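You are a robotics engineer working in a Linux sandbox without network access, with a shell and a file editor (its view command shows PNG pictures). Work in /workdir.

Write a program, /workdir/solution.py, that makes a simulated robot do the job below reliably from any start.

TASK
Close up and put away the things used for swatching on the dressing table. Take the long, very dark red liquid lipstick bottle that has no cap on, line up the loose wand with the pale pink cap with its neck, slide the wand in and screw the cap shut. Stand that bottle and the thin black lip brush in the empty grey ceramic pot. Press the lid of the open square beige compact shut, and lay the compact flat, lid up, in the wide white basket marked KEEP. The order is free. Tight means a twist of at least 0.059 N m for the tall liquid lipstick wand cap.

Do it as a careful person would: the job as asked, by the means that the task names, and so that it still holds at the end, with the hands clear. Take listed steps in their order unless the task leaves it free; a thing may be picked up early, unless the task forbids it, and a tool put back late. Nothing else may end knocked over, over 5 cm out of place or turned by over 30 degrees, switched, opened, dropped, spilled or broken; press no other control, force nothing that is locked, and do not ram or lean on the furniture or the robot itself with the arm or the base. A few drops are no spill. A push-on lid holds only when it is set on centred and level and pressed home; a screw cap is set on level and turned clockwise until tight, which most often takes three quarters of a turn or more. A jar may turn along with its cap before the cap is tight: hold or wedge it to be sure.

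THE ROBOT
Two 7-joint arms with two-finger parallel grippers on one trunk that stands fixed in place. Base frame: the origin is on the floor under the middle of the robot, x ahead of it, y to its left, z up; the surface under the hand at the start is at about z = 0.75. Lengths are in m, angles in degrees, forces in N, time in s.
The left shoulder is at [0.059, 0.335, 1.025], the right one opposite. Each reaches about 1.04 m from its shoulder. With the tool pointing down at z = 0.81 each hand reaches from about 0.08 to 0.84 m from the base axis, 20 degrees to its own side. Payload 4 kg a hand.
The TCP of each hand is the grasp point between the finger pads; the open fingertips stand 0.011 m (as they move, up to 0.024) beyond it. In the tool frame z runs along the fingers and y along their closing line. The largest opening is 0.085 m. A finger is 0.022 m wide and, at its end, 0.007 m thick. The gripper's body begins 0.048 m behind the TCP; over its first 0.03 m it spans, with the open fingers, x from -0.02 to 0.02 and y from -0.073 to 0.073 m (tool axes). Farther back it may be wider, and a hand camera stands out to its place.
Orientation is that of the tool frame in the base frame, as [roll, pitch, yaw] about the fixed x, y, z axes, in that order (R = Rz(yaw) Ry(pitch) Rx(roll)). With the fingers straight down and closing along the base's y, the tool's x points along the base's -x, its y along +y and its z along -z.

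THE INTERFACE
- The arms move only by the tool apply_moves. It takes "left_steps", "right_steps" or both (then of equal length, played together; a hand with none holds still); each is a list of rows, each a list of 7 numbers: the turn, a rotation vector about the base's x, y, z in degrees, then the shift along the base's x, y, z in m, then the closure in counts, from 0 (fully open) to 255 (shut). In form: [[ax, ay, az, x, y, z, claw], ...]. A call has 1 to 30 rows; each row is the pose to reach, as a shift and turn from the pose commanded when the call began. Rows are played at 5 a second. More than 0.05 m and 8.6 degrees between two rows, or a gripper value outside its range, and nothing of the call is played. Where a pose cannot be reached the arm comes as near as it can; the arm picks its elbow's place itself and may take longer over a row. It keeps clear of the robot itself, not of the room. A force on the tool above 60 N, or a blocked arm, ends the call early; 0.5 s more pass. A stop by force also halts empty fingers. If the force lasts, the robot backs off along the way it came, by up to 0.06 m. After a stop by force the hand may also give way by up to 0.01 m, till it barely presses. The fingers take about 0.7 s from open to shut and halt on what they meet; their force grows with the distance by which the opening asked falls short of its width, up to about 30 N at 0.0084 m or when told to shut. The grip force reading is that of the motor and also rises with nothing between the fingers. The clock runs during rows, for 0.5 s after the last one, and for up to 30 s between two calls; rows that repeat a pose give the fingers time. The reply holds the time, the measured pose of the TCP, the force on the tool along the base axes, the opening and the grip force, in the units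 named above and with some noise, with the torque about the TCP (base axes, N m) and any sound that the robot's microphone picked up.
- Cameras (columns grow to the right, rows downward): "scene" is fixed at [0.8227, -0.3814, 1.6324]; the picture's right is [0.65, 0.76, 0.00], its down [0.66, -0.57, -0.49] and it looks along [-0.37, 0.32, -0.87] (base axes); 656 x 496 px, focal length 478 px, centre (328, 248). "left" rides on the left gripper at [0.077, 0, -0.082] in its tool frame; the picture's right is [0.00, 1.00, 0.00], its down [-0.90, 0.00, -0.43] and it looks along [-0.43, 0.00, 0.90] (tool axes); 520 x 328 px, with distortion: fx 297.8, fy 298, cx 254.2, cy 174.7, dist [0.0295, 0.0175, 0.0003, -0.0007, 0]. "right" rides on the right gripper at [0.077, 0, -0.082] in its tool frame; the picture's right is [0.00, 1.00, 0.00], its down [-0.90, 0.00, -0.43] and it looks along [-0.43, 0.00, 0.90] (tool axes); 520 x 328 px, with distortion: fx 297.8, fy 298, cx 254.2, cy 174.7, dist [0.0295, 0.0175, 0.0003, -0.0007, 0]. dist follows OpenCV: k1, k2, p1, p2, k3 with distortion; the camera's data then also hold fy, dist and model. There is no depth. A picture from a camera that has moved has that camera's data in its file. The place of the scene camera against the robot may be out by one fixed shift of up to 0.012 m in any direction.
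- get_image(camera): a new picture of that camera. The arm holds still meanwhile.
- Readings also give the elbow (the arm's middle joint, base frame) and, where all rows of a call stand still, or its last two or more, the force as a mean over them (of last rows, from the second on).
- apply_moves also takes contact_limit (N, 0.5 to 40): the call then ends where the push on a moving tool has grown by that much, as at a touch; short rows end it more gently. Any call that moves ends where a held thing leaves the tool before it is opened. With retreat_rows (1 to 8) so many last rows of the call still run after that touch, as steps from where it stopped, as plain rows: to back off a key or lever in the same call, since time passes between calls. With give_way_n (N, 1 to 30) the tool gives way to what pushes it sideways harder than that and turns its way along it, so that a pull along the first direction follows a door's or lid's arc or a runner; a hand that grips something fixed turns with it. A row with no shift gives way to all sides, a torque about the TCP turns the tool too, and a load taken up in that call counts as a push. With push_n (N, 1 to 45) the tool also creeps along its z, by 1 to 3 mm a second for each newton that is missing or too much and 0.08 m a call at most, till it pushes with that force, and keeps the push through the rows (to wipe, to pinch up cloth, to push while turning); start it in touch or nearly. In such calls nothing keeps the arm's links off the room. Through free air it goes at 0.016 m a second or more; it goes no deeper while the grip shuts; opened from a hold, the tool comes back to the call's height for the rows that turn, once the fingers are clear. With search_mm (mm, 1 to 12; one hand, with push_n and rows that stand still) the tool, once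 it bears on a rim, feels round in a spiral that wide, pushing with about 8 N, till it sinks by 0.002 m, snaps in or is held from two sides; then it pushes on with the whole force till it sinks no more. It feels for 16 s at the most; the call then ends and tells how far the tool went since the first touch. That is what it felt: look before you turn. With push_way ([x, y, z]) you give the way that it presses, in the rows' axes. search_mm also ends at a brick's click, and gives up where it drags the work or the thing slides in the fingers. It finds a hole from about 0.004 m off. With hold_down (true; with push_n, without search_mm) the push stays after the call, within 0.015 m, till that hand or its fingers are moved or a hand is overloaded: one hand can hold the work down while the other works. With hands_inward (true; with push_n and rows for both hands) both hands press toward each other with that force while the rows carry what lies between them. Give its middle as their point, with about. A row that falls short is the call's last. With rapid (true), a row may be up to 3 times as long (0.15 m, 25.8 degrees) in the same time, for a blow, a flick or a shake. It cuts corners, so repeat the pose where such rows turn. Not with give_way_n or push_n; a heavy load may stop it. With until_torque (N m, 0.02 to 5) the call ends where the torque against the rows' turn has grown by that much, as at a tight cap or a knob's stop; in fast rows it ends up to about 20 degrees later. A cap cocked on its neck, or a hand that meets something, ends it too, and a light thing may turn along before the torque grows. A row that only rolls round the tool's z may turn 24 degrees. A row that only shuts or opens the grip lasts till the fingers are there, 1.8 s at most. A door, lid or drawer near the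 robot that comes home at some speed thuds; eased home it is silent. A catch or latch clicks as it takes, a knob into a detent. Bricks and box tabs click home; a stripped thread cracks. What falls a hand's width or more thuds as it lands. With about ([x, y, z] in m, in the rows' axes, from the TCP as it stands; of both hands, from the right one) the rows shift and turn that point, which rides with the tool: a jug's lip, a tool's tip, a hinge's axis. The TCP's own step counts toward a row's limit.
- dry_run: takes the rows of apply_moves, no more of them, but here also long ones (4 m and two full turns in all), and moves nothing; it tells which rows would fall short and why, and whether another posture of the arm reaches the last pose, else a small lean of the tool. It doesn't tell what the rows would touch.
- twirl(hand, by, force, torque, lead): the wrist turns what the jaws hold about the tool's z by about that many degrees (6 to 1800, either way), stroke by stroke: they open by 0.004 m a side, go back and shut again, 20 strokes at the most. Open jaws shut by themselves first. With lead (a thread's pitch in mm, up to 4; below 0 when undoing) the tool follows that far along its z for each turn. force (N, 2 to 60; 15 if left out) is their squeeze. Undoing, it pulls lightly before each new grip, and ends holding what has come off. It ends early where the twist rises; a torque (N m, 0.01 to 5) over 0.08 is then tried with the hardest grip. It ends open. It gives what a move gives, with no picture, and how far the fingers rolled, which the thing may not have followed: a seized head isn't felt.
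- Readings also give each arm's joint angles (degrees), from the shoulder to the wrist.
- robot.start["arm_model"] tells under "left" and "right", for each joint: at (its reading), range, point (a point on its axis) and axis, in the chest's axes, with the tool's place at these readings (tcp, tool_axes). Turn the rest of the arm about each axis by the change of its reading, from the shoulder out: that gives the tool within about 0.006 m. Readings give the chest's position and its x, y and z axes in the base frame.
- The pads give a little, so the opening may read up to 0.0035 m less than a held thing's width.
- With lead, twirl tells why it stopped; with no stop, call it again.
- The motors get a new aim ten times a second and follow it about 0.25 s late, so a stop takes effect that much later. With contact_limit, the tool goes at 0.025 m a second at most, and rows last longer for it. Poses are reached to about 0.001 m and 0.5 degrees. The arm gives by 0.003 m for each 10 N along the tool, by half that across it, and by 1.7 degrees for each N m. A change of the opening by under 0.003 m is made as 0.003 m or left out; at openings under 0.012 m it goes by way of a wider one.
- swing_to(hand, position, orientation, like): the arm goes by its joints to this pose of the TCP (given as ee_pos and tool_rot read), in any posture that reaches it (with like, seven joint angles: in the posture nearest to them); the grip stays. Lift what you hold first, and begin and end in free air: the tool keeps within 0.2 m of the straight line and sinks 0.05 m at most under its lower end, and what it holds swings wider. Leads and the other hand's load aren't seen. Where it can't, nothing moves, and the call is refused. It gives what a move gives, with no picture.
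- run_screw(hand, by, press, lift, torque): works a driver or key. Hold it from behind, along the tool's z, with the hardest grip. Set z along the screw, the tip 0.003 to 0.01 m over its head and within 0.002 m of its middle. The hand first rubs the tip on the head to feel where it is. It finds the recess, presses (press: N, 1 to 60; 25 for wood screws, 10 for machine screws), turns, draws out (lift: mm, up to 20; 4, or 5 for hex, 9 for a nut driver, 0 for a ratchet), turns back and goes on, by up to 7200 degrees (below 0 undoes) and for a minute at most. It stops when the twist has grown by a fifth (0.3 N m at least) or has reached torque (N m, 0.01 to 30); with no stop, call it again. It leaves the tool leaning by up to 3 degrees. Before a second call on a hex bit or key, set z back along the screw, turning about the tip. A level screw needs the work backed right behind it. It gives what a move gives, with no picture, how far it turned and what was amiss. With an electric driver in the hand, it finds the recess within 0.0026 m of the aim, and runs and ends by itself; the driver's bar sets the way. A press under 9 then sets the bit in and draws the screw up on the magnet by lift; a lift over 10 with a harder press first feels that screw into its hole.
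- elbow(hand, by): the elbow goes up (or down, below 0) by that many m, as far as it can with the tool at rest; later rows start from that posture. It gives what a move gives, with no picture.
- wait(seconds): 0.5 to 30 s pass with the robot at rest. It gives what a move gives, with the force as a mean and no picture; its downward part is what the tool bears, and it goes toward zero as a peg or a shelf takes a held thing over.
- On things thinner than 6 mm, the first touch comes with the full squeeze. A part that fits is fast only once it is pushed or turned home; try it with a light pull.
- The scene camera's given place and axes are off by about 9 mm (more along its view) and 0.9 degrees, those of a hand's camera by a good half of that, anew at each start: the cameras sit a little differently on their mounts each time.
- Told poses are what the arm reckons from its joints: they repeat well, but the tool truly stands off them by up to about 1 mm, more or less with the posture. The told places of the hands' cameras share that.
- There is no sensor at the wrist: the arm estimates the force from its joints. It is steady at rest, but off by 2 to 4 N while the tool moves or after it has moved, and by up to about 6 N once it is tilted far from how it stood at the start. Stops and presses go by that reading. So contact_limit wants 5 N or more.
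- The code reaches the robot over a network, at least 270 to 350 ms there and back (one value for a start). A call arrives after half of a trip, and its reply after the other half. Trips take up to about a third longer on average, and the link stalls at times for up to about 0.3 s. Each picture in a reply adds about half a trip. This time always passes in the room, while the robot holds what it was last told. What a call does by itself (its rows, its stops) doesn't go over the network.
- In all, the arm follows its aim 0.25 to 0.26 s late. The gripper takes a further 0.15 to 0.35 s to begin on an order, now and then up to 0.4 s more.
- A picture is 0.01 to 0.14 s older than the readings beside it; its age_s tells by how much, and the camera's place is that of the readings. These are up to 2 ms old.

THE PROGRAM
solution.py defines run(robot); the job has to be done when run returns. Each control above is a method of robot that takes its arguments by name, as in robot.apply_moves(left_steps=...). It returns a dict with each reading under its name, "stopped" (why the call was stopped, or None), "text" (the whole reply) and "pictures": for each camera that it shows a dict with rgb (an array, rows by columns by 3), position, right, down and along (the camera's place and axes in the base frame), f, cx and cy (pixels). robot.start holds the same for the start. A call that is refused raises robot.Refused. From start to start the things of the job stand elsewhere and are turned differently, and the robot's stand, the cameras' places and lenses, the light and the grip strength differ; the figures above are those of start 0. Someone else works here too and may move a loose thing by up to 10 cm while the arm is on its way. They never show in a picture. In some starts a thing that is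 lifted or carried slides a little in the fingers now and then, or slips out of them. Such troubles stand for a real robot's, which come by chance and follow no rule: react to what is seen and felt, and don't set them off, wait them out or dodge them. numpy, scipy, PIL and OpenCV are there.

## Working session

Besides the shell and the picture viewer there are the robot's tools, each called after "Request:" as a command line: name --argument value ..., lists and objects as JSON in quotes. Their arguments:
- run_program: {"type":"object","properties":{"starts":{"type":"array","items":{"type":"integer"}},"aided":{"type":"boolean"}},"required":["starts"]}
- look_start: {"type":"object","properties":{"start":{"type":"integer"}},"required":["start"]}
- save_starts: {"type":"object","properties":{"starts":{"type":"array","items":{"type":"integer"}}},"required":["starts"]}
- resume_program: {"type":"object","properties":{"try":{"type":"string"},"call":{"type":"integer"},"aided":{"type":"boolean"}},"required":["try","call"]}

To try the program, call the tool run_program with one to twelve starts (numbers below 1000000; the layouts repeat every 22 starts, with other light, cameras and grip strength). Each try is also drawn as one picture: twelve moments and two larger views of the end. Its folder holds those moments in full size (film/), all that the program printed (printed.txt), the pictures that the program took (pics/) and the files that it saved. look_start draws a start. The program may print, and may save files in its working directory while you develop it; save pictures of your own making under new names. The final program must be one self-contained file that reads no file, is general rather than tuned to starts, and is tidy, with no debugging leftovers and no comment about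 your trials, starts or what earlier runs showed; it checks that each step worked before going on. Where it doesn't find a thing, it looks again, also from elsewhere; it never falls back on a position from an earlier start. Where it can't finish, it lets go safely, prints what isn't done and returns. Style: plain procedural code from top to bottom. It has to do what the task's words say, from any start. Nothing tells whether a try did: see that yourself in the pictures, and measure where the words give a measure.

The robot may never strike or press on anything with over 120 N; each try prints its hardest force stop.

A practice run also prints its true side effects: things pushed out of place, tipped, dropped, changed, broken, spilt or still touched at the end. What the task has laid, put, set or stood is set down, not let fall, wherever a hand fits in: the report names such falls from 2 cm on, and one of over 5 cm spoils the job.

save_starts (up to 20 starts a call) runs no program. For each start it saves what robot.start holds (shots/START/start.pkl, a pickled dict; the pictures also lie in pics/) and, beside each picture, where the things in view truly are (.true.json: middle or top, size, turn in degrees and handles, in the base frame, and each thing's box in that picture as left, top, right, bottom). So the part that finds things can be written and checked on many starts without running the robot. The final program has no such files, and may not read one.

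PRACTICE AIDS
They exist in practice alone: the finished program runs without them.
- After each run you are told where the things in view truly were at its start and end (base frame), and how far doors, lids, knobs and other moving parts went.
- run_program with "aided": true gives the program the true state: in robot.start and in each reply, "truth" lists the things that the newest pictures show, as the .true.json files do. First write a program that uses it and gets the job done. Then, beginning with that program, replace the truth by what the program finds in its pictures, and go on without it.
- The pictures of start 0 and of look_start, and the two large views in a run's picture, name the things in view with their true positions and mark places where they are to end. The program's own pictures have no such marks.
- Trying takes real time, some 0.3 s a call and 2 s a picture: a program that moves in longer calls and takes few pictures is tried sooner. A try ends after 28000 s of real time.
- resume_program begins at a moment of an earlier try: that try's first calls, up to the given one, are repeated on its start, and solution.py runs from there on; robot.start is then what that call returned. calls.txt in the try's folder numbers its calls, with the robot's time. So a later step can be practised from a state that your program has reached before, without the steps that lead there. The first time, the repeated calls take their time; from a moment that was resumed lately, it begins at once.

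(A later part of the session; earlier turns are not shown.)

View /workdir/dev/m.png

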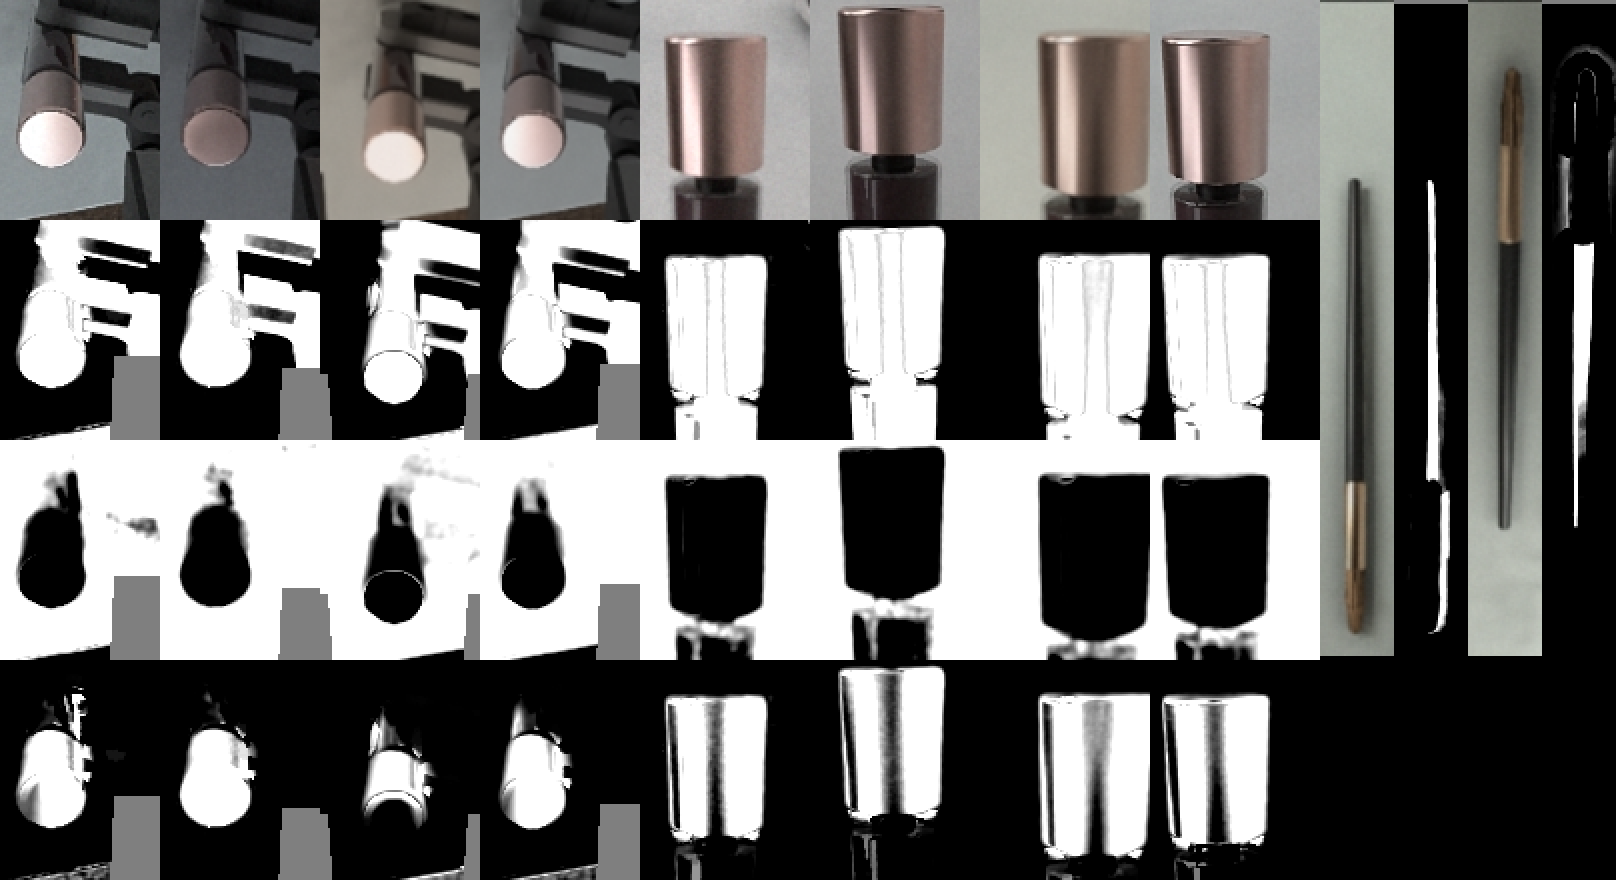

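```bash
cd /workdir && wc -l src/*.py && cat src/a_motion.py src/b_camera.py
```

```text
  294 src/a_motion.py
  148 src/b_camera.py
  216 src/c_models.py
  566 src/d_task.py
  119 src/e_collect.py
   65 src/e_collect2.py
   10 src/e_wait.py
   79 src/z_harness.py
 1497 total
"""Close the compact and the liquid lipstick, and put them and the lip brush away."""
import itertools

import cv2
import numpy as np
from scipy.ndimage import map_coordinates
from scipy.spatial.transform import Rotation

AHEAD, LEFT, UP = np.eye(3)
SIDE = {"left": 1, "right": -1}
TABLE = 0.75
WIDEST = 0.085
UPPER_ARM, FOREARM, WRIST_TO_TCP = 0.421, 0.314, 0.31

COMPACT_HALF, COMPACT_BASE, COMPACT_SHUT, LID_OPEN = 0.034, 0.009, 0.015, 80
BASKET_HALF, BASKET_HEIGHT = (0.128, 0.088), 0.056
POT_RADIUS, POT_BORE, POT_HEIGHT, POT_FLOOR = 0.033, 0.029, 0.085, 0.004
LENGTH = {"bottle": 0.092, "wand": 0.094, "capped bottle": 0.106, "brush": 0.148}
RADIUS = {"bottle": 0.0085, "wand": 0.0085, "capped bottle": 0.0085, "brush": 0.0035}
WAND_DEPTH = 0.077      # of the wand's tip in the bottle when the cap sits on the thread
THREAD_PITCH = 2.0      # mm
SNUG, TIGHT = 0.075, 0.12   # N m

# How a rod is taken: the distance from its first end, which way the tool's x runs along it, the fingers' lean.
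BODY_GRIP, CAP_GRIP, WAND_GRIP = (0.045, 1, 0), (0.012, 1, 0), (0.010, 1, 40)
CARRY_GRIPS = {"bottle": BODY_GRIP, "capped bottle": BODY_GRIP, "wand": CAP_GRIP, "brush": (0.078, 1, 0)}
POT_GRIPS = {"capped bottle": (0.098, -1, 40), "brush": (0.104, -1, 40)}

HOVER = 0.06    # height of the last look before the fingers go down
OVER_POT = POT_HEIGHT + 0.017
TOUCH = 5       # N
UNSEEN, LIKELY, SURE = 0.5, 0.72, 0.8      # fits of a model to a picture

readings = {}   # the robot's newest readings
openings = {}   # hand -> the opening that its fingers are told to keep
mounts = {}     # hand -> true less told place of its camera, in the tool frame
places = {}     # thing on the table -> (point, direction) as last seen
holds = {}      # hand -> (thing, its point, its direction) in the tool frame
facts = {}      # the table's front edge, and how far the job has come


# ---------------------------------------------------------------- geometry

def unit(v):
    v = np.asarray(v, float)
    return v / np.maximum(np.linalg.norm(v, axis=-1, keepdims=True), 1e-12)


def heading(azimuth, elevation=0.0):
    a, e = np.radians([azimuth, elevation])
    return np.array([np.cos(e) * np.cos(a), np.cos(e) * np.sin(a), np.sin(e)])


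def azimuth_of(v):
    return np.degrees(np.arctan2(v[1], v[0]))


def angle_between(a, b):
    return np.degrees(np.arccos(np.clip(unit(a) @ unit(b), -1, 1)))


def turn(axis, degrees):
    return cv2.Rodrigues(unit(axis) * np.radians(degrees))[0]


def frame(z, x):
    """Axes with this z, and with x as near as may be to the given one."""
    z = unit(z)
    x = unit(x - z * np.dot(x, z))
    return np.column_stack([x, np.cross(z, x), z])


def rectangle(half_x, half_y, z, count=20):
    t = np.linspace(-1, 1, count)
    sides = [(t, t * 0 + s) for s in (-1, 1)] + [(t * 0 + s, t) for s in (-1, 1)]
    return np.vstack([np.column_stack([x * half_x, y * half_y, t * 0 + z]) for x, y in sides])


def circle(radius, z, count=36):
    a = np.linspace(0, 2 * np.pi, count, endpoint=False)
    return np.column_stack([radius * np.cos(a), radius * np.sin(a), a * 0 + z])


def open_lid(points):
    """From the compact's lid lying shut to the lid standing open."""
    hinge = np.array([-COMPACT_HALF, 0, COMPACT_BASE])
    return hinge + (points - hinge) @ turn(-LEFT, LID_OPEN).T


def middle(name, place):
    return place[0] + place[1] * LENGTH.get(name, 0) / 2


def placed(points, place):
    """Points of a thing on the table, from its own axes into the base frame."""
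    return place[0] + points @ frame(UP, place[1]).T


# ---------------------------------------------------------------- arms and grippers

def note(reply):
    readings.update(reply)
    return reply


def pose(hand):
    axes = Rotation.from_euler("xyz", readings[hand + "_tool_rot"], degrees=True).as_matrix()
    return np.array(readings[hand + "_ee_pos"], float), axes


def shoulder(hand):
    return np.array(readings["chest position"]) + [0.059, 0.335 * SIDE[hand], 0]


def fingertip(opening):
    """How far the fingertips stand beyond the TCP."""
    return np.interp(opening, [0, 0.018, 0.035, 0.05, 0.065, WIDEST], [0.024, 0.0243, 0.0232, 0.0212, 0.018, 0.011])


def lean_and_yaw(hand, p, axes):
    """The tool's lean from straight down, its yaw, and the yaw at the middle of the wrist's range."""
    lean = unit(np.cross(-UP, axes[:, 2])) * np.radians(angle_between(-UP, axes[:, 2]))
    yaw = azimuth_of(cv2.Rodrigues(-lean)[0] @ axes[:, 0])
    neutral = azimuth_of(p - 0.15 * axes[:, 2] - shoulder(hand)) - 25 * SIDE[hand]
    return lean, neutral + (yaw - neutral + 180) % 360 - 180, neutral


def strain(hand, p, axes):
    """How awkward a pose is for the arm: near 0 at ease, 1 at the end of a joint's range."""
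    arm = p - WRIST_TO_TCP * axes[:, 2] - shoulder(hand)
    span = np.linalg.norm(arm)
    droop = np.arccos(np.clip((span ** 2 + FOREARM ** 2 - UPPER_ARM ** 2) / (2 * span * FOREARM), -1, 1))
    forearm = heading(azimuth_of(arm), np.degrees(np.arcsin(arm[2] / span) - droop))
    _, yaw, neutral = lean_and_yaw(hand, p, axes)
    return max(abs(span - 0.48) / 0.24, abs(yaw - neutral) / 165, angle_between(forearm, axes[:, 2]) / 115) ** 8


def hand_boxes(opening):
    """The hand as boxes (low corner, high corner) in the tool frame, for y >= 0."""
    y, tip = opening / 2, fingertip(opening)
    return np.array([
        [[-0.011, y, tip - 0.04], [0.011, y + 0.008, tip]],
        [[-0.011, y, tip - 0.04], [0.011, y + 0.014, tip - 0.012]],
        [[-0.016, y, -0.06], [0.016, y + 0.027, tip - 0.04]],
        [[-0.02, 0, -0.08], [0.02, 0.063 + 0.25 * y, -0.048]],
        [[-0.075, 0, -0.14], [0.1, 0.045, -0.065]]])


def outline(name, place):
    """Points on a thing that the hand has to keep off."""
    if name == "basket":
        points = np.vstack([rectangle(*np.subtract(BASKET_HALF, 0.15 * d), BASKET_HEIGHT - d) for d in (0, 0.02, 0.04)])
    elif name == "pot":
        points = np.vstack([circle(POT_RADIUS, z, 16) for z in np.arange(POT_HEIGHT, 0, -0.02)])
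    elif name in LENGTH:
        points = rectangle(LENGTH[name] / 2, RADIUS[name], 0.003, 10) + AHEAD * LENGTH[name] / 2
    else:
        points = rectangle(COMPACT_HALF, COMPACT_HALF, COMPACT_SHUT, 7)
        if name == "open compact":
            points = np.vstack([points, open_lid(points)])
    return placed(points, place)


def obstacles(but=None):
    return np.vstack([[9 * AHEAD]] + [outline(name, place) for name, place in places.items() if name != but])


def crowding(p, axes, opening, points):
    """How near the hand comes to these points: 0 from 15 mm off, 1 at a touch, more inside."""
    local = (points - p) @ axes
    local[:, 1] = abs(local[:, 1])
    boxes = hand_boxes(opening)
    beyond = np.maximum(boxes[:, None, 0] - local, local - boxes[:, None, 1])
    gap = (np.linalg.norm(np.maximum(beyond, 0), axis=2) + np.minimum(beyond.max(axis=2), 0)).min()
    return max(0.0, 1 - gap / 0.015) ** 2


def effort(hand, p, axes, opening, points):
    """The cost of coming down to a pose: under 1 it is within reach and clear of the points."""
    return max(strain(hand, p, axes), strain(hand, p + 0.1 * UP, axes)) + crowding(p, axes, opening, points)


def headroom(start, goal, radius=0.08):
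    """The height over the table at which a carried thing of this radius clears what stands on its way."""
    points, way = obstacles(), np.linspace(start[:2], goal[:2], 30)
    near = np.linalg.norm(points[:, None, :2] - way, axis=2).min(axis=1) < radius
    return np.max(points[near, 2] - TABLE, initial=0.0) + 0.018


def course(hand, start, goal, step):
    """Poses from start to goal that keep the wrist's roll within its range."""
    (lean0, yaw0, _), (lean1, yaw1, _) = lean_and_yaw(hand, *start), lean_and_yaw(hand, *goal)
    if abs(yaw1 - yaw0) > 340:
        yaw1 -= np.copysign(360, yaw1 - yaw0)
    turning = np.degrees(np.linalg.norm(lean1 - lean0)) + abs(yaw1 - yaw0)
    count = int(np.ceil(max(1, np.linalg.norm(goal[0] - start[0]) / step, turning / 8)))
    return [(start[0] + (goal[0] - start[0]) * t,
             cv2.Rodrigues(lean0 + (lean1 - lean0) * t)[0] @ frame(-UP, heading(yaw0 + (yaw1 - yaw0) * t)))
            for t in np.arange(1, count + 1) / count]


def closure(hand):
    return int(np.clip(round(255 * (1 - openings[hand] / WIDEST)), 0, 255))


def move(robot, hand, p, axes=None, step=0.04, **options):
    """Move the TCP along a straight line; False if something stopped it on the way."""
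    start = pose(hand)
    step = min(step, 0.02) if hand in holds else step
    poses = course(hand, start, (p, start[1] if axes is None else axes), step)
    while poses:
        part, poses = poses[:22], poses[22:]
        rows = [[*Rotation.from_matrix(a @ start[1].T).as_rotvec(degrees=True).tolist(),
                 *(q - start[0]).tolist(), closure(hand)] for q, a in part]
        reply = note(robot.apply_moves(**{hand + "_steps": rows}, **options))
        if reply["stopped"] or np.linalg.norm(pose(hand)[0] - part[-1][0]) > 0.01:
            return False
        start = part[-1]
    return True


def shift(robot, hand, by, **options):
    return move(robot, hand, pose(hand)[0] + by, **options)


def rise(robot, hand, level):
    return pose(hand)[0][2] > level - 0.003 or shift(robot, hand, UP * (level - pose(hand)[0][2]), step=0.025)


def travel(robot, hand, p, axes, level=TABLE + 0.13):
    """Go to a pose by way of a level above the things on the table."""
    over = np.array([p[0], p[1], max(p[2], level)])
    return rise(robot, hand, level) and move(robot, hand, over, axes) and (p[2] >= level or move(robot, hand, p, axes))


def feel(robot, hand, p, axes, way=-UP):
    """Go this way to where a touch is due, slowly at the last; how far short of there the hand stopped."""
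    for ahead, step in ((-0.009, 0.005), (0.008, 0.002)):
        for _ in range(2):
            arrived = move(robot, hand, p + ahead * way, axes, step, contact_limit=TOUCH)
            short = (p - pose(hand)[0]) @ way
            if short < 0.003 or not all(map(still_held, holds)):
                return short
            if arrived:
                break
        else:
            break
    return short


def still_held(hand):
    width = 2 * RADIUS.get(holds[hand][0], COMPACT_HALF)
    return width - 0.004 < readings[hand + "_grip_width"] < width + 0.003


def set_fingers(robot, hand, opening):
    openings[hand] = opening
    note(robot.apply_moves(**{hand + "_steps": [[0, 0, 0, 0, 0, 0, closure(hand)]]}))


def tilted(along, tilt):
    """Tool axes with x toward a level direction and the fingers leaning that way."""
    return frame(heading(azimuth_of(along), tilt - 90), along)


def table_grip(point, along, tilt, width):
    """The pose at which the pads, this far apart, lie on both sides of a point and just touch the table."""
    axes = tilted(along, tilt)
    sin, cos = axes[2, 0], -axes[2, 2]
    height = fingertip(width) * cos + 0.011 * abs(sin)
    p = point - along * (fingertip(width) * sin - np.clip(0.03 * sin, -0.007, 0.007))
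    return np.array([p[0], p[1], TABLE + height]), axes


def rest_pose(hand):
    return np.array([0.42, 0.38 * SIDE[hand], TABLE + 0.25]), tilted(AHEAD, 0)


def unwind(robot, hand):
    """Swing to the rest pose, with the elbow up and the wrist in the middle of its range."""
    p, axes = rest_pose(hand)
    note(robot.swing_to(hand=hand, position=p.tolist(), like=[5, 10, 0, 104, 0, 65, 5],
                        orientation=Rotation.from_matrix(axes).as_euler("xyz", degrees=True).tolist()))


def park(robot, hand):
    if hand not in holds and np.linalg.norm(pose(hand)[0] - rest_pose(hand)[0]) > 0.02:
        arrived = travel(robot, hand, *rest_pose(hand))
        if pose(hand)[0][2] > TABLE + 0.12 and (not arrived or abs(readings[hand + "_joint angles"][2]) > 35):
            unwind(robot, hand)


def make_room(robot, hand):
    park(robot, "left" if hand == "right" else "right")


# ---------------------------------------------------------------- hand cameras

def project(view, points):
    """Pixel (column, row) of each point."""
    c = (points - view["position"]) @ view["axes"]
    depth = np.maximum(c[..., 2], 0.005)
    x, y = c[..., 0] / depth, c[..., 1] / depth
    k1, k2, p1, p2, k3 = view.get("dist", np.zeros(5))
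    r2 = np.minimum(x * x + y * y, 2.0)
    gain = 1 + r2 * (k1 + r2 * (k2 + r2 * k3)) + 2 * p1 * np.clip(y, -2, 2) + 2 * p2 * np.clip(x, -2, 2)
    return np.stack([view["cx"] + view["f"] * (x * gain + p2 * r2),
                     view["cy"] + view.get("fy", view["f"]) * (y * gain + p1 * r2)], axis=-1)


def sample(image, pixels):
    """The image's values at these pixels; nan outside it."""
    return map_coordinates(image, [pixels[..., 1], pixels[..., 0]], order=1, cval=np.nan)


def in_tool_frame(hand, picture):
    p, axes = pose(hand)
    return dict(picture, position=(picture["position"] - p) @ axes,
                axes=axes.T @ np.column_stack([picture["right"], picture["down"], picture["along"]]))


def pad_edges(opening):
    """Points on the inner outline of both finger pads, and the outline's direction there."""
    tip, corner = fingertip(opening), np.radians([15, 30, 45, 60, 75])
    x = np.r_[np.full(10, -0.011), np.linspace(-0.006, 0.006, 10), -0.007 - 0.004 * np.sin(corner)]
    z = np.r_[np.linspace(-0.02, -0.005, 10), np.zeros(10), -0.004 + 0.004 * np.cos(corner)] + tip
    slope = np.r_[np.full(10, np.pi / 2), np.zeros(10), corner]
    points = np.column_stack([x, x * 0 + opening / 2, z])
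    ways = np.column_stack([np.cos(slope), x * 0, np.sin(slope)])
    return np.vstack([points, points * [1, -1, 1]]), np.vstack([ways, -ways])


def find_mount(shots):
    """How far a camera sits off its told place, from its own fingers in (tool frame view, opening) pairs."""
    greys = [cv2.GaussianBlur(view["rgb"].mean(axis=2), (0, 0), 1) for view, _ in shots]

    def contrast(millimetres, reach):
        total = 0
        for (view, opening), grey in zip(shots, greys):
            points, ways = pad_edges(opening)
            points = points - millimetres[..., None, :] / 1000
            at = project(view, points)
            normal = unit(project(view, points + 1e-4 * ways) - at)[..., ::-1] * [1, -1]
            total += np.nan_to_num(sample(grey, at + reach * normal) - sample(grey, at - reach * normal)).mean(axis=-1)
        return total

    grid = np.array(list(itertools.product(np.arange(-13.5, 14, 1.5), repeat=3)))
    best = grid[np.argmax(contrast(grid, 3))]
    for reach in (2, 1):
        best = climb(lambda offsets: contrast(offsets, reach), best, np.full(3, 0.5))
    return best / 1000


def climb(score, start, steps, halvings=4):
    """Pattern search for the peak of a score that takes many parameter sets at once."""
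    around = np.array(list(itertools.product((0, -1, 1), repeat=len(start))))
    for _ in range(60):
        trials = start + around * steps
        scores = score(trials)
        start = trials[np.argmax(scores)]
        if np.argmax(scores) == 0:
            steps, halvings = np.divide(steps, 2), halvings - 1
            if halvings == 0:
                break
    return start


def box_mask(view, boxes):
    """Where these boxes, each given by its corners, lie in the picture."""
    mask = np.zeros(view["rgb"].shape[:2], np.uint8)
    for corners in boxes:
        if ((corners - view["position"]) @ view["axes"][:, 2]).mean() > 0.02:
            cv2.fillConvexPoly(mask, cv2.convexHull(np.round(project(view, corners)).astype(np.int32)), 1)
    return cv2.dilate(mask, np.ones((5, 5), np.uint8)) > 0


def finger_corners(hand):
    p, axes = pose(hand)
    boxes = hand_boxes(readings[hand + "_grip_width"])[:4]
    boxes[3, 0, 1] = boxes[0, 0, 1]
    return [p + (np.array(list(itertools.product(*box.T))) * [1, side, 1]) @ axes.T
            for box in boxes for side in (1, -1)]


def ramp(values, zero, one):
    return np.clip((values - zero) / (one - zero), 0, 1)


def table_grid(first_x, last_x, half_y, z, step):
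    return np.array(np.meshgrid(np.arange(first_x, last_x, step), np.arange(-half_y, half_y, step), z)).T[0]


def table_colour(view, rgb):
    pixels = project(view, table_grid(facts["edge"], 0.7, 0.42, TABLE, 0.008)).reshape(-1, 2).astype(int)
    pixels = pixels[((pixels >= 0) & (pixels < rgb.shape[1::-1])).all(axis=1)]
    colours = rgb[pixels[:, 1], pixels[:, 0]] if len(pixels) > 50 else rgb.reshape(-1, 3)
    grey = colours.mean(axis=1)
    return np.median(colours[grey >= 0.7 * np.percentile(grey, 90)], axis=0) + 1e-3


def disc(radius):
    return cv2.getStructuringElement(cv2.MORPH_ELLIPSE, (2 * radius + 1,) * 2)


def colour_maps(view):
    """How well each pixel fits each colour, from 0 to 1, with the table top taken as white."""
    rgb = cv2.GaussianBlur(view["rgb"].astype(np.float32), (0, 0), 0.6)
    local = (rgb + 8) / (cv2.medianBlur(np.ascontiguousarray(view["rgb"]), 31) + np.float32(8))
    rgb /= table_colour(view, rgb)
    soft = cv2.GaussianBlur(rgb, (0, 0), 1.0)
    grey = rgb.mean(axis=2)
    warm = (soft[..., 0] - soft[..., 1:].mean(axis=2)) / (soft.mean(axis=2) + 0.2)
    ridge = grey / (cv2.GaussianBlur(grey, (0, 0), 4) + 1e-3) - 1
    glint = ramp(cv2.morphologyEx(grey, cv2.MORPH_TOPHAT, disc(4)), 0.04, 0.12)
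    glare = ramp(cv2.morphologyEx(grey, cv2.MORPH_TOPHAT, np.ones((45, 45))), 0.12, 0.25) * ramp(grey, 1.05, 1.2)
    matt, darkest = cv2.morphologyEx(grey, cv2.MORPH_OPEN, disc(3)), cv2.erode(grey, disc(8))
    ink = ramp(matt - darkest, 0.22, 0.12) * ramp(darkest, 0.62, 0.45) * ramp(warm, 0.15, 0.09)
    light, tinted, orange = ramp(grey, 0.4, 0.62), ramp(warm, 0.035, 0.1), ramp(warm, 0.3, 0.39)
    wine = tinted * ramp(grey, 0.7, 0.45) * (1 - orange)
    metal = tinted * ramp(grey, 0.3, 0.48) * (1 - orange)
    metal = np.maximum(metal, np.maximum(glint, glare) * cv2.dilate(metal, disc(4)))
    case = ramp(warm, 0.08, 0.17) * np.maximum(ramp(grey, 0.35, 0.55), ramp(warm, 0.19, 0.23))
    cream = ramp(cv2.GaussianBlur(local[..., 0] - local[..., 2], (0, 0), 0.8), 0.015, 0.045)
    stem = np.maximum(cream, ramp(local.mean(axis=2), 0.75, 0.6))
    return {
        "any": np.ones_like(grey), "light": light, "dark": 1 - light, "dusky": ramp(grey, 0.8, 0.5),
        "neutral": 1 - tinted, "plain": light * (1 - tinted), "black": (1 - light) * ramp(warm, 0.15, 0.09),
        "wine": np.maximum(wine, glint * cv2.dilate(wine, disc(4))),
        "metal": metal, "mirror": np.max([metal, glare, 1 - light], axis=0), "dull": (1 - tinted) * (1 - glare),
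        "ink": ink, "not ink": (1 - ink) * ramp(grey, 0.25, 0.45), "stem": stem, "bare": 1 - stem,
        "case": case, "not case": 1 - case, "beige": case * (1 - orange), "orange": orange,
        "rim": ramp(ridge, 0.01, 0.12) * light * (1 - tinted), "even": ramp(ridge, 0.08, 0.0)}


def make_view(hand, picture):
    """A picture with its camera's true place and its colour maps, blank where the hand's own fingers show."""
    view = dict(picture, position=picture["position"] + pose(hand)[1] @ mounts[hand],
                axes=np.column_stack([picture["right"], picture["down"], picture["along"]]))
    hidden = box_mask(view, finger_corners(hand))
    hidden[:2] = True
    view["colours"] = {name: np.where(hidden, np.nan, fit) for name, fit in colour_maps(view).items()}
    return view
```

```bash
cd /workdir && cat src/c_models.py
```

```text
# ---------------------------------------------------------------- what the things look like
# A model is a list of parts (weight, colour inside, colour outside, points, outward normals, depth).
# Flat things have x, y, z from the middle of their foot. Rods have x from their first end, y across
# the line of sight, z toward the camera, and a fourth number for how far a round end face bulges.

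def flanks(weight, inside, outside, first, last, radius, last_radius=None):
    along = np.linspace(first, last, 8)
    radii = np.linspace(radius, last_radius or radius, 8)
    points = np.array([[s, side * r, 0, 0] for s, r in zip(along, radii) for side in (-1, 1)])
    return weight, inside, outside, points, np.sign(points) * [0, 1, 0, 0], 0.7 * radii.min()


def end_face(weight, inside, outside, at, way, radius):
    points = np.array([[at, k * radius, 0, way * radius * np.sqrt(1 - k * k)] for k in (-0.5, -0.2, 0.2, 0.5)])
    return weight, inside, outside, points, np.array([way, 0, 0, 0]), 0.004


def seam(weight, inside, outside, at, radius):
    points = np.array([[at, k * radius, radius * np.sqrt(1 - k * k), 0] for k in (-0.4, 0, 0.4)])
    return weight, inside, outside, points, np.array([1, 0, 0, 0]), 0.004


def patch(weight, colour, points):
    return weight, colour, "any", np.array(points, float), 0, 0


def stripe(weight, colour, first, last, offsets=(0,)):
    return patch(weight, colour, [[s, y, 0, 0] for s in np.linspace(first, last, 8) for y in offsets])


def square_edge(weight, inside, outside, half, z):
    points = rectangle(half, half, z, 7)
    points = points[abs(abs(points[:, 0]) - abs(points[:, 1])) > 1e-6]
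    return weight, inside, outside, points, np.trunc(points / half * 1.01) * [1, 1, 0], 0.008


def models():
    neck = [flanks(2, "black", "light", 0.0865, 0.091, 0.0042), end_face(1, "black", "light", 0.092, 1, 0.004)]
    cap = [flanks(3, "metal", "neutral", 0.088, 0.105, 0.0085), end_face(1, "metal", "neutral", 0.108, 1, 0.0085)]
    stem = [flanks(2, "stem", "bare", 0.084, 0.091, 0.002), flanks(2, "stem", "bare", 0.06, 0.08, 0.0015),
            end_face(1, "stem", "bare", 0.094, 1, 0.001)]
    handle = [flanks(2, "ink", "not ink", 0.006, 0.055, 0.0021, 0.0033), end_face(1, "dusky", "light", 0.001, -1, 0.002)]
    rim = rectangle(BASKET_HALF[0] - 0.003, BASKET_HALF[1] - 0.003, BASKET_HEIGHT, 14).reshape(4, 14, 3)[:, 1:-1]
    _, _, _, edge, out, depth = square_edge(0, "", "", COMPACT_HALF, COMPACT_BASE)
    edge, out = edge[out[:, 0] >= 0], out[out[:, 0] >= 0]
    return {
        "bottle": [flanks(3, "wine", "neutral", 0.01, 0.078, 0.007), end_face(1, "wine", "neutral", 0.006, -1, 0.006),
                   *neck, stripe(2, "dark", 0.083, 0.09), stripe(1, "neutral", 0.097, 0.105)],
        "capped bottle": [flanks(3, "wine", "neutral", 0.01, 0.076, 0.007), *cap, stripe(1, "neutral", -0.018, -0.01)],
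        "held capped bottle": [flanks(3, "mirror", "dull", 0.088, 0.105, 0.0085),
                               end_face(2, "mirror", "dull", 0.108, 1, 0.0085),
                               seam(1, "dusky", "metal", 0.0855, 0.0085), stripe(1, "metal", 0.09, 0.104)],
        "held bottle": neck + [flanks(2, "dark", "light", 0.062, 0.08, 0.0078)],
        "held wand": stem,
        "foot of capped bottle": [flanks(2, "dark", "light", 0.009, 0.06, 0.0078),
                                  end_face(2, "dark", "light", 0, -1, 0.005)],
        "foot of brush": handle,
        "top of capped bottle": cap,
        "top of brush": [flanks(1, "metal", "neutral", 0.108, 0.128, 0.003), seam(1, "black", "metal", 0.105, 0.003),
                         stripe(1, "black", 0.06, 0.095)],
        "wand": [flanks(4, "metal", "neutral", 0.002, 0.021, 0.0085), flanks(2, "stem", "bare", 0.032, 0.058, 0.0015),
                 *stem, end_face(1, "metal", "neutral", 0, -1, 0.0085),
                 stripe(2, "plain", 0.04, 0.096, (-0.007, 0.007))],
        "brush": [flanks(2, "ink", "not ink", 0.06, 0.1, 0.0034, 0.0031), *handle,
                  seam(1, "black", "metal", 0.105, 0.003), stripe(1, "metal", 0.11, 0.125),
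                  stripe(1, "light", 0, 0.09, (-0.009, 0.009))],
        "compact": [patch(2, "beige", rectangle(0.014, 0.014, COMPACT_SHUT, 3)),
                    square_edge(4, "beige", "not case", COMPACT_HALF, COMPACT_SHUT - 0.003)],
        "open compact": [patch(2, "case", rectangle(0.02, 0.02, COMPACT_BASE, 3)),
                         patch(1, "orange", rectangle(0.016, 0.016, COMPACT_BASE, 3)),
                         square_edge(1, "orange", "beige", 0.024, COMPACT_BASE),
                         (2, "case", "not case", edge, out, depth),
                         patch(3, "case", open_lid(edge - 0.002 * out + 0.003 * UP))],
        "pot": [patch(1, "dusky", circle(0.012, POT_HEIGHT, 8)),
                patch(3, "rim", circle(POT_BORE + 0.002, POT_HEIGHT)),
                patch(1, "even", circle(POT_BORE - 0.003, POT_HEIGHT))],
        "basket": [patch(1, "rim", side) for side in rim]}


MODELS = models()


def match(view, name, origins, ways, margin, colours=None, prune=False):
    """How well a thing fits the picture (0 to 1) at each origin and direction, probed margin from its outline."""
    colours = colours or view["colours"]
    rod = MODELS[name][0][3].shape[1] == 4
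    sides = unit(np.cross(view["position"] - origins if rod else UP, ways))
    axes = np.stack([ways, sides, np.cross(ways, sides)], axis=1)
    camera = np.einsum("nij,nj->ni", axes, view["position"] - origins)
    whole = sum(part[0] for part in MODELS[name])
    scores, live = np.ones(len(origins)), np.arange(len(origins))

    def probe(colour, points):
        world = origins[live, None] + points[:, :3] @ axes[live]
        if rod:
            bulge = points[:, 3] * np.minimum(abs(points[:, 0] - camera[live, :1]) / camera[live, 2:], 3)
            world += bulge[..., None] * ways[live, None]
        return sample(colours[colour], project(view, world))

    for weight, inside, outside, points, normals, depth in MODELS[name]:
        fits = probe(inside, points - normals * min(margin, depth))
        if outside != "any":
            fits *= probe(outside, points + normals * margin)
        scores[live] *= (0.03 + 0.97 * np.nan_to_num(fits, nan=UNSEEN).mean(axis=1)) ** (weight / whole)
        if prune:
            live = live[np.argsort(-scores[live])]
            keep = max(500, len(live) // (1 if points is MODELS[name][0][3] else 3))
            scores[live[keep:]], live = 0, live[:keep]
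    return scores


def widened(view, name, pixels):
    """The colour maps of a model, spread out so that a rough guess fits as well."""
    blur = pixels / 2 or 1.3
    used = {colour for part in MODELS[name] for colour in part[1:3]}
    return {colour: cv2.GaussianBlur(cv2.dilate(np.nan_to_num(view["colours"][colour]), disc(pixels)), (0, 0), blur)
            * view["colours"]["any"] for colour in used}


def table_poses(name, trials):
    """Origins and directions for rows of (x, y, yaw), where x and y place the middle of the model's first part."""
    anchor = MODELS[name][0][3].mean(axis=0)
    ways = np.column_stack([np.cos(trials[:, 2]), np.sin(trials[:, 2]), np.zeros(len(trials))])
    points = np.column_stack([trials[:, :2], np.full(len(trials), TABLE + RADIUS.get(name, 0))])
    return points - anchor[0] * ways - anchor[1] * np.cross(UP, ways), ways


def fit_near(view, name, place):
    """The best fit of a thing on the table close to this place: (score, place)."""
    pixel = (view["position"][2] - TABLE) / view["f"]
    spread = widened(view, name, int(0.0015 / pixel) + 1)
    best = np.r_[placed(MODELS[name][0][3].mean(axis=0)[:3], place)[:2], np.radians(azimuth_of(place[1]))]
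    best = climb(lambda t: match(view, name, *table_poses(name, t), 0.003, spread), best, [0.003, 0.003, 0.05], 2)
    best = climb(lambda t: match(view, name, *table_poses(name, t), 1.5 * pixel), best, [0.001, 0.001, 0.015], 3)
    origins, ways = table_poses(name, best[None])
    return match(view, name, origins, ways, 0.003)[0], (origins[0], ways[0])


def find_on_table(view, name):
    """The best fit of a thing anywhere on the table: (score, place)."""
    pixel = (view["position"][2] - TABLE) / view["f"]
    _, colour, _, points, _, _ = MODELS[name][0]
    spots = table_grid(facts["edge"] - 0.02, facts["edge"] + 0.46, 0.5,
                       TABLE + RADIUS.get(name, 0) + points[0, 2], 0.005).reshape(-1, 3)
    spots = spots[sample(widened(view, name, int(0.0015 / pixel) + 1)[colour], project(view, spots)) > 0.5]
    if not len(spots):
        return 0.0, None
    yaws = np.radians([0.0] if name == "pot" else np.arange(0, 360, 6))
    trials = np.column_stack([np.repeat(spots[:, :2], len(yaws), axis=0), np.tile(yaws, len(spots))])
    origins, ways = table_poses(name, trials)
    scores = match(view, name, origins, ways, 0.004, widened(view, name, int(0.005 / pixel) + 1), prune=True)
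    fits = []
    for _ in range(8):
        best = np.argmax(scores)
        scores[(np.hypot(*(trials - trials[best])[:, :2].T) < 0.02) & (ways @ ways[best] > 0.9)] = 0
        fits.append(fit_near(view, name, (origins[best], ways[best])))
    return max(fits, key=lambda fit: fit[0])


def find_in_pot(view, name):
    """The best fit of a rod that stands or leans in the pot: the score, and its top from the pot's middle."""
    room = POT_BORE - RADIUS[name]
    feet = np.vstack([circle(room, POT_FLOOR, 24), circle(room / 2, POT_FLOOR, 12), [POT_FLOOR * UP]])
    mouth = table_grid(-room - 0.004, room + 0.004, room + 0.004, POT_HEIGHT, 0.0015).reshape(-1, 3)
    mouth = mouth[np.hypot(mouth[:, 0], mouth[:, 1]) < room + 0.004]
    ways, feet = unit(mouth - feet[:, None]).reshape(-1, 3), np.repeat(feet, len(mouth), axis=0)
    scores = match(view, "top of " + name, places["pot"][0] + feet, ways, 0.003)
    return scores.max(), (feet + LENGTH[name] * ways)[np.argmax(scores)]


def find_edge(views):
    """Where the table top begins, ahead of the robot."""
    grid = table_grid(0.2, 0.6, 0.35, TABLE, 0.003)
    plain = np.hstack([sample(view["colours"]["plain"], project(view, grid)) for view in views])
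    share = np.nansum(plain, axis=1) / (np.isfinite(plain).sum(axis=1) + 10)
    return grid[np.argmin(np.cumsum(share - 0.4)), 0, 0]


def fit_hold(hand, views, model):
    """Measure how a rod sits in the hand: the fit, and how far its free end is from where it was taken to be."""
    name, origin, way = holds[hand]
    p, axes = pose(hand)
    grip = (0.016 * UP - origin) @ way
    across = np.cross(way, LEFT)

    def local(trials, camera=0):
        slide, sink, pitch, side, skew, discord = trials.T[:, :, None]
        ways = unit(way * np.cos(pitch) + across * np.sin(pitch) + LEFT * skew)
        return origin + grip * way + sink * across + side * LEFT + (slide + camera * discord - grip) * ways, ways

    def fit(trials, margin, maps=(None, None)):
        fits = []
        for view, colours, camera in zip(views, maps, (1, -1) if len(views) == 2 else (0,)):
            origins, ways = local(trials, camera)
            fits.append(match(view, model, p + origins @ axes.T, ways @ axes.T, margin, colours))
        return np.prod(fits, axis=0) ** (1 / len(views))

    def merit(trials, margin, maps):
        squares = (trials / [0.008, 0.002, 0.12, 0.002, 0.03, 0.002]) ** 2
        doubt = np.sqrt(1 + squares[:, :3]).sum(axis=1) + squares[:, 3:].sum(axis=1) / 2
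        return fit(trials, margin, maps) - 0.06 * doubt / len(views) ** 2

    rough, fine = ([widened(view, model, pixels) for view in views] for pixels in (4, 0))
    trials = np.array(list(itertools.product(np.arange(-0.03, 0.031, 0.003), (-0.003, 0, 0.003),
                                             np.arange(-0.9, 0.91, 0.03), (-0.002, 0, 0.002), [0], [0])))
    steps, peaks = np.array([0.001, 0.001, 0.015, 0.001, 0.015, 0.001]), []
    for best in (np.zeros(6), trials[np.argmax(merit(trials, 0.002, rough))]):
        best = climb(lambda t: merit(t, 0.002, rough), best, 2 * steps, 2)
        best = climb(lambda t: merit(t, 0.002, fine), best, steps, 2)
        peaks.append(climb(lambda t: merit(t, 0.001, fine), best, steps / 2, 3))
    best = peaks[np.argmax(merit(np.array(peaks), 0.001, fine))][None]
    holds[hand] = (name, *(row[0] for row in local(best)))
    end = LENGTH[name] if way[0] > 0 else 0
    return fit(best, 0.002)[0], np.linalg.norm(holds[hand][1] + end * holds[hand][2] - origin - end * way)
```

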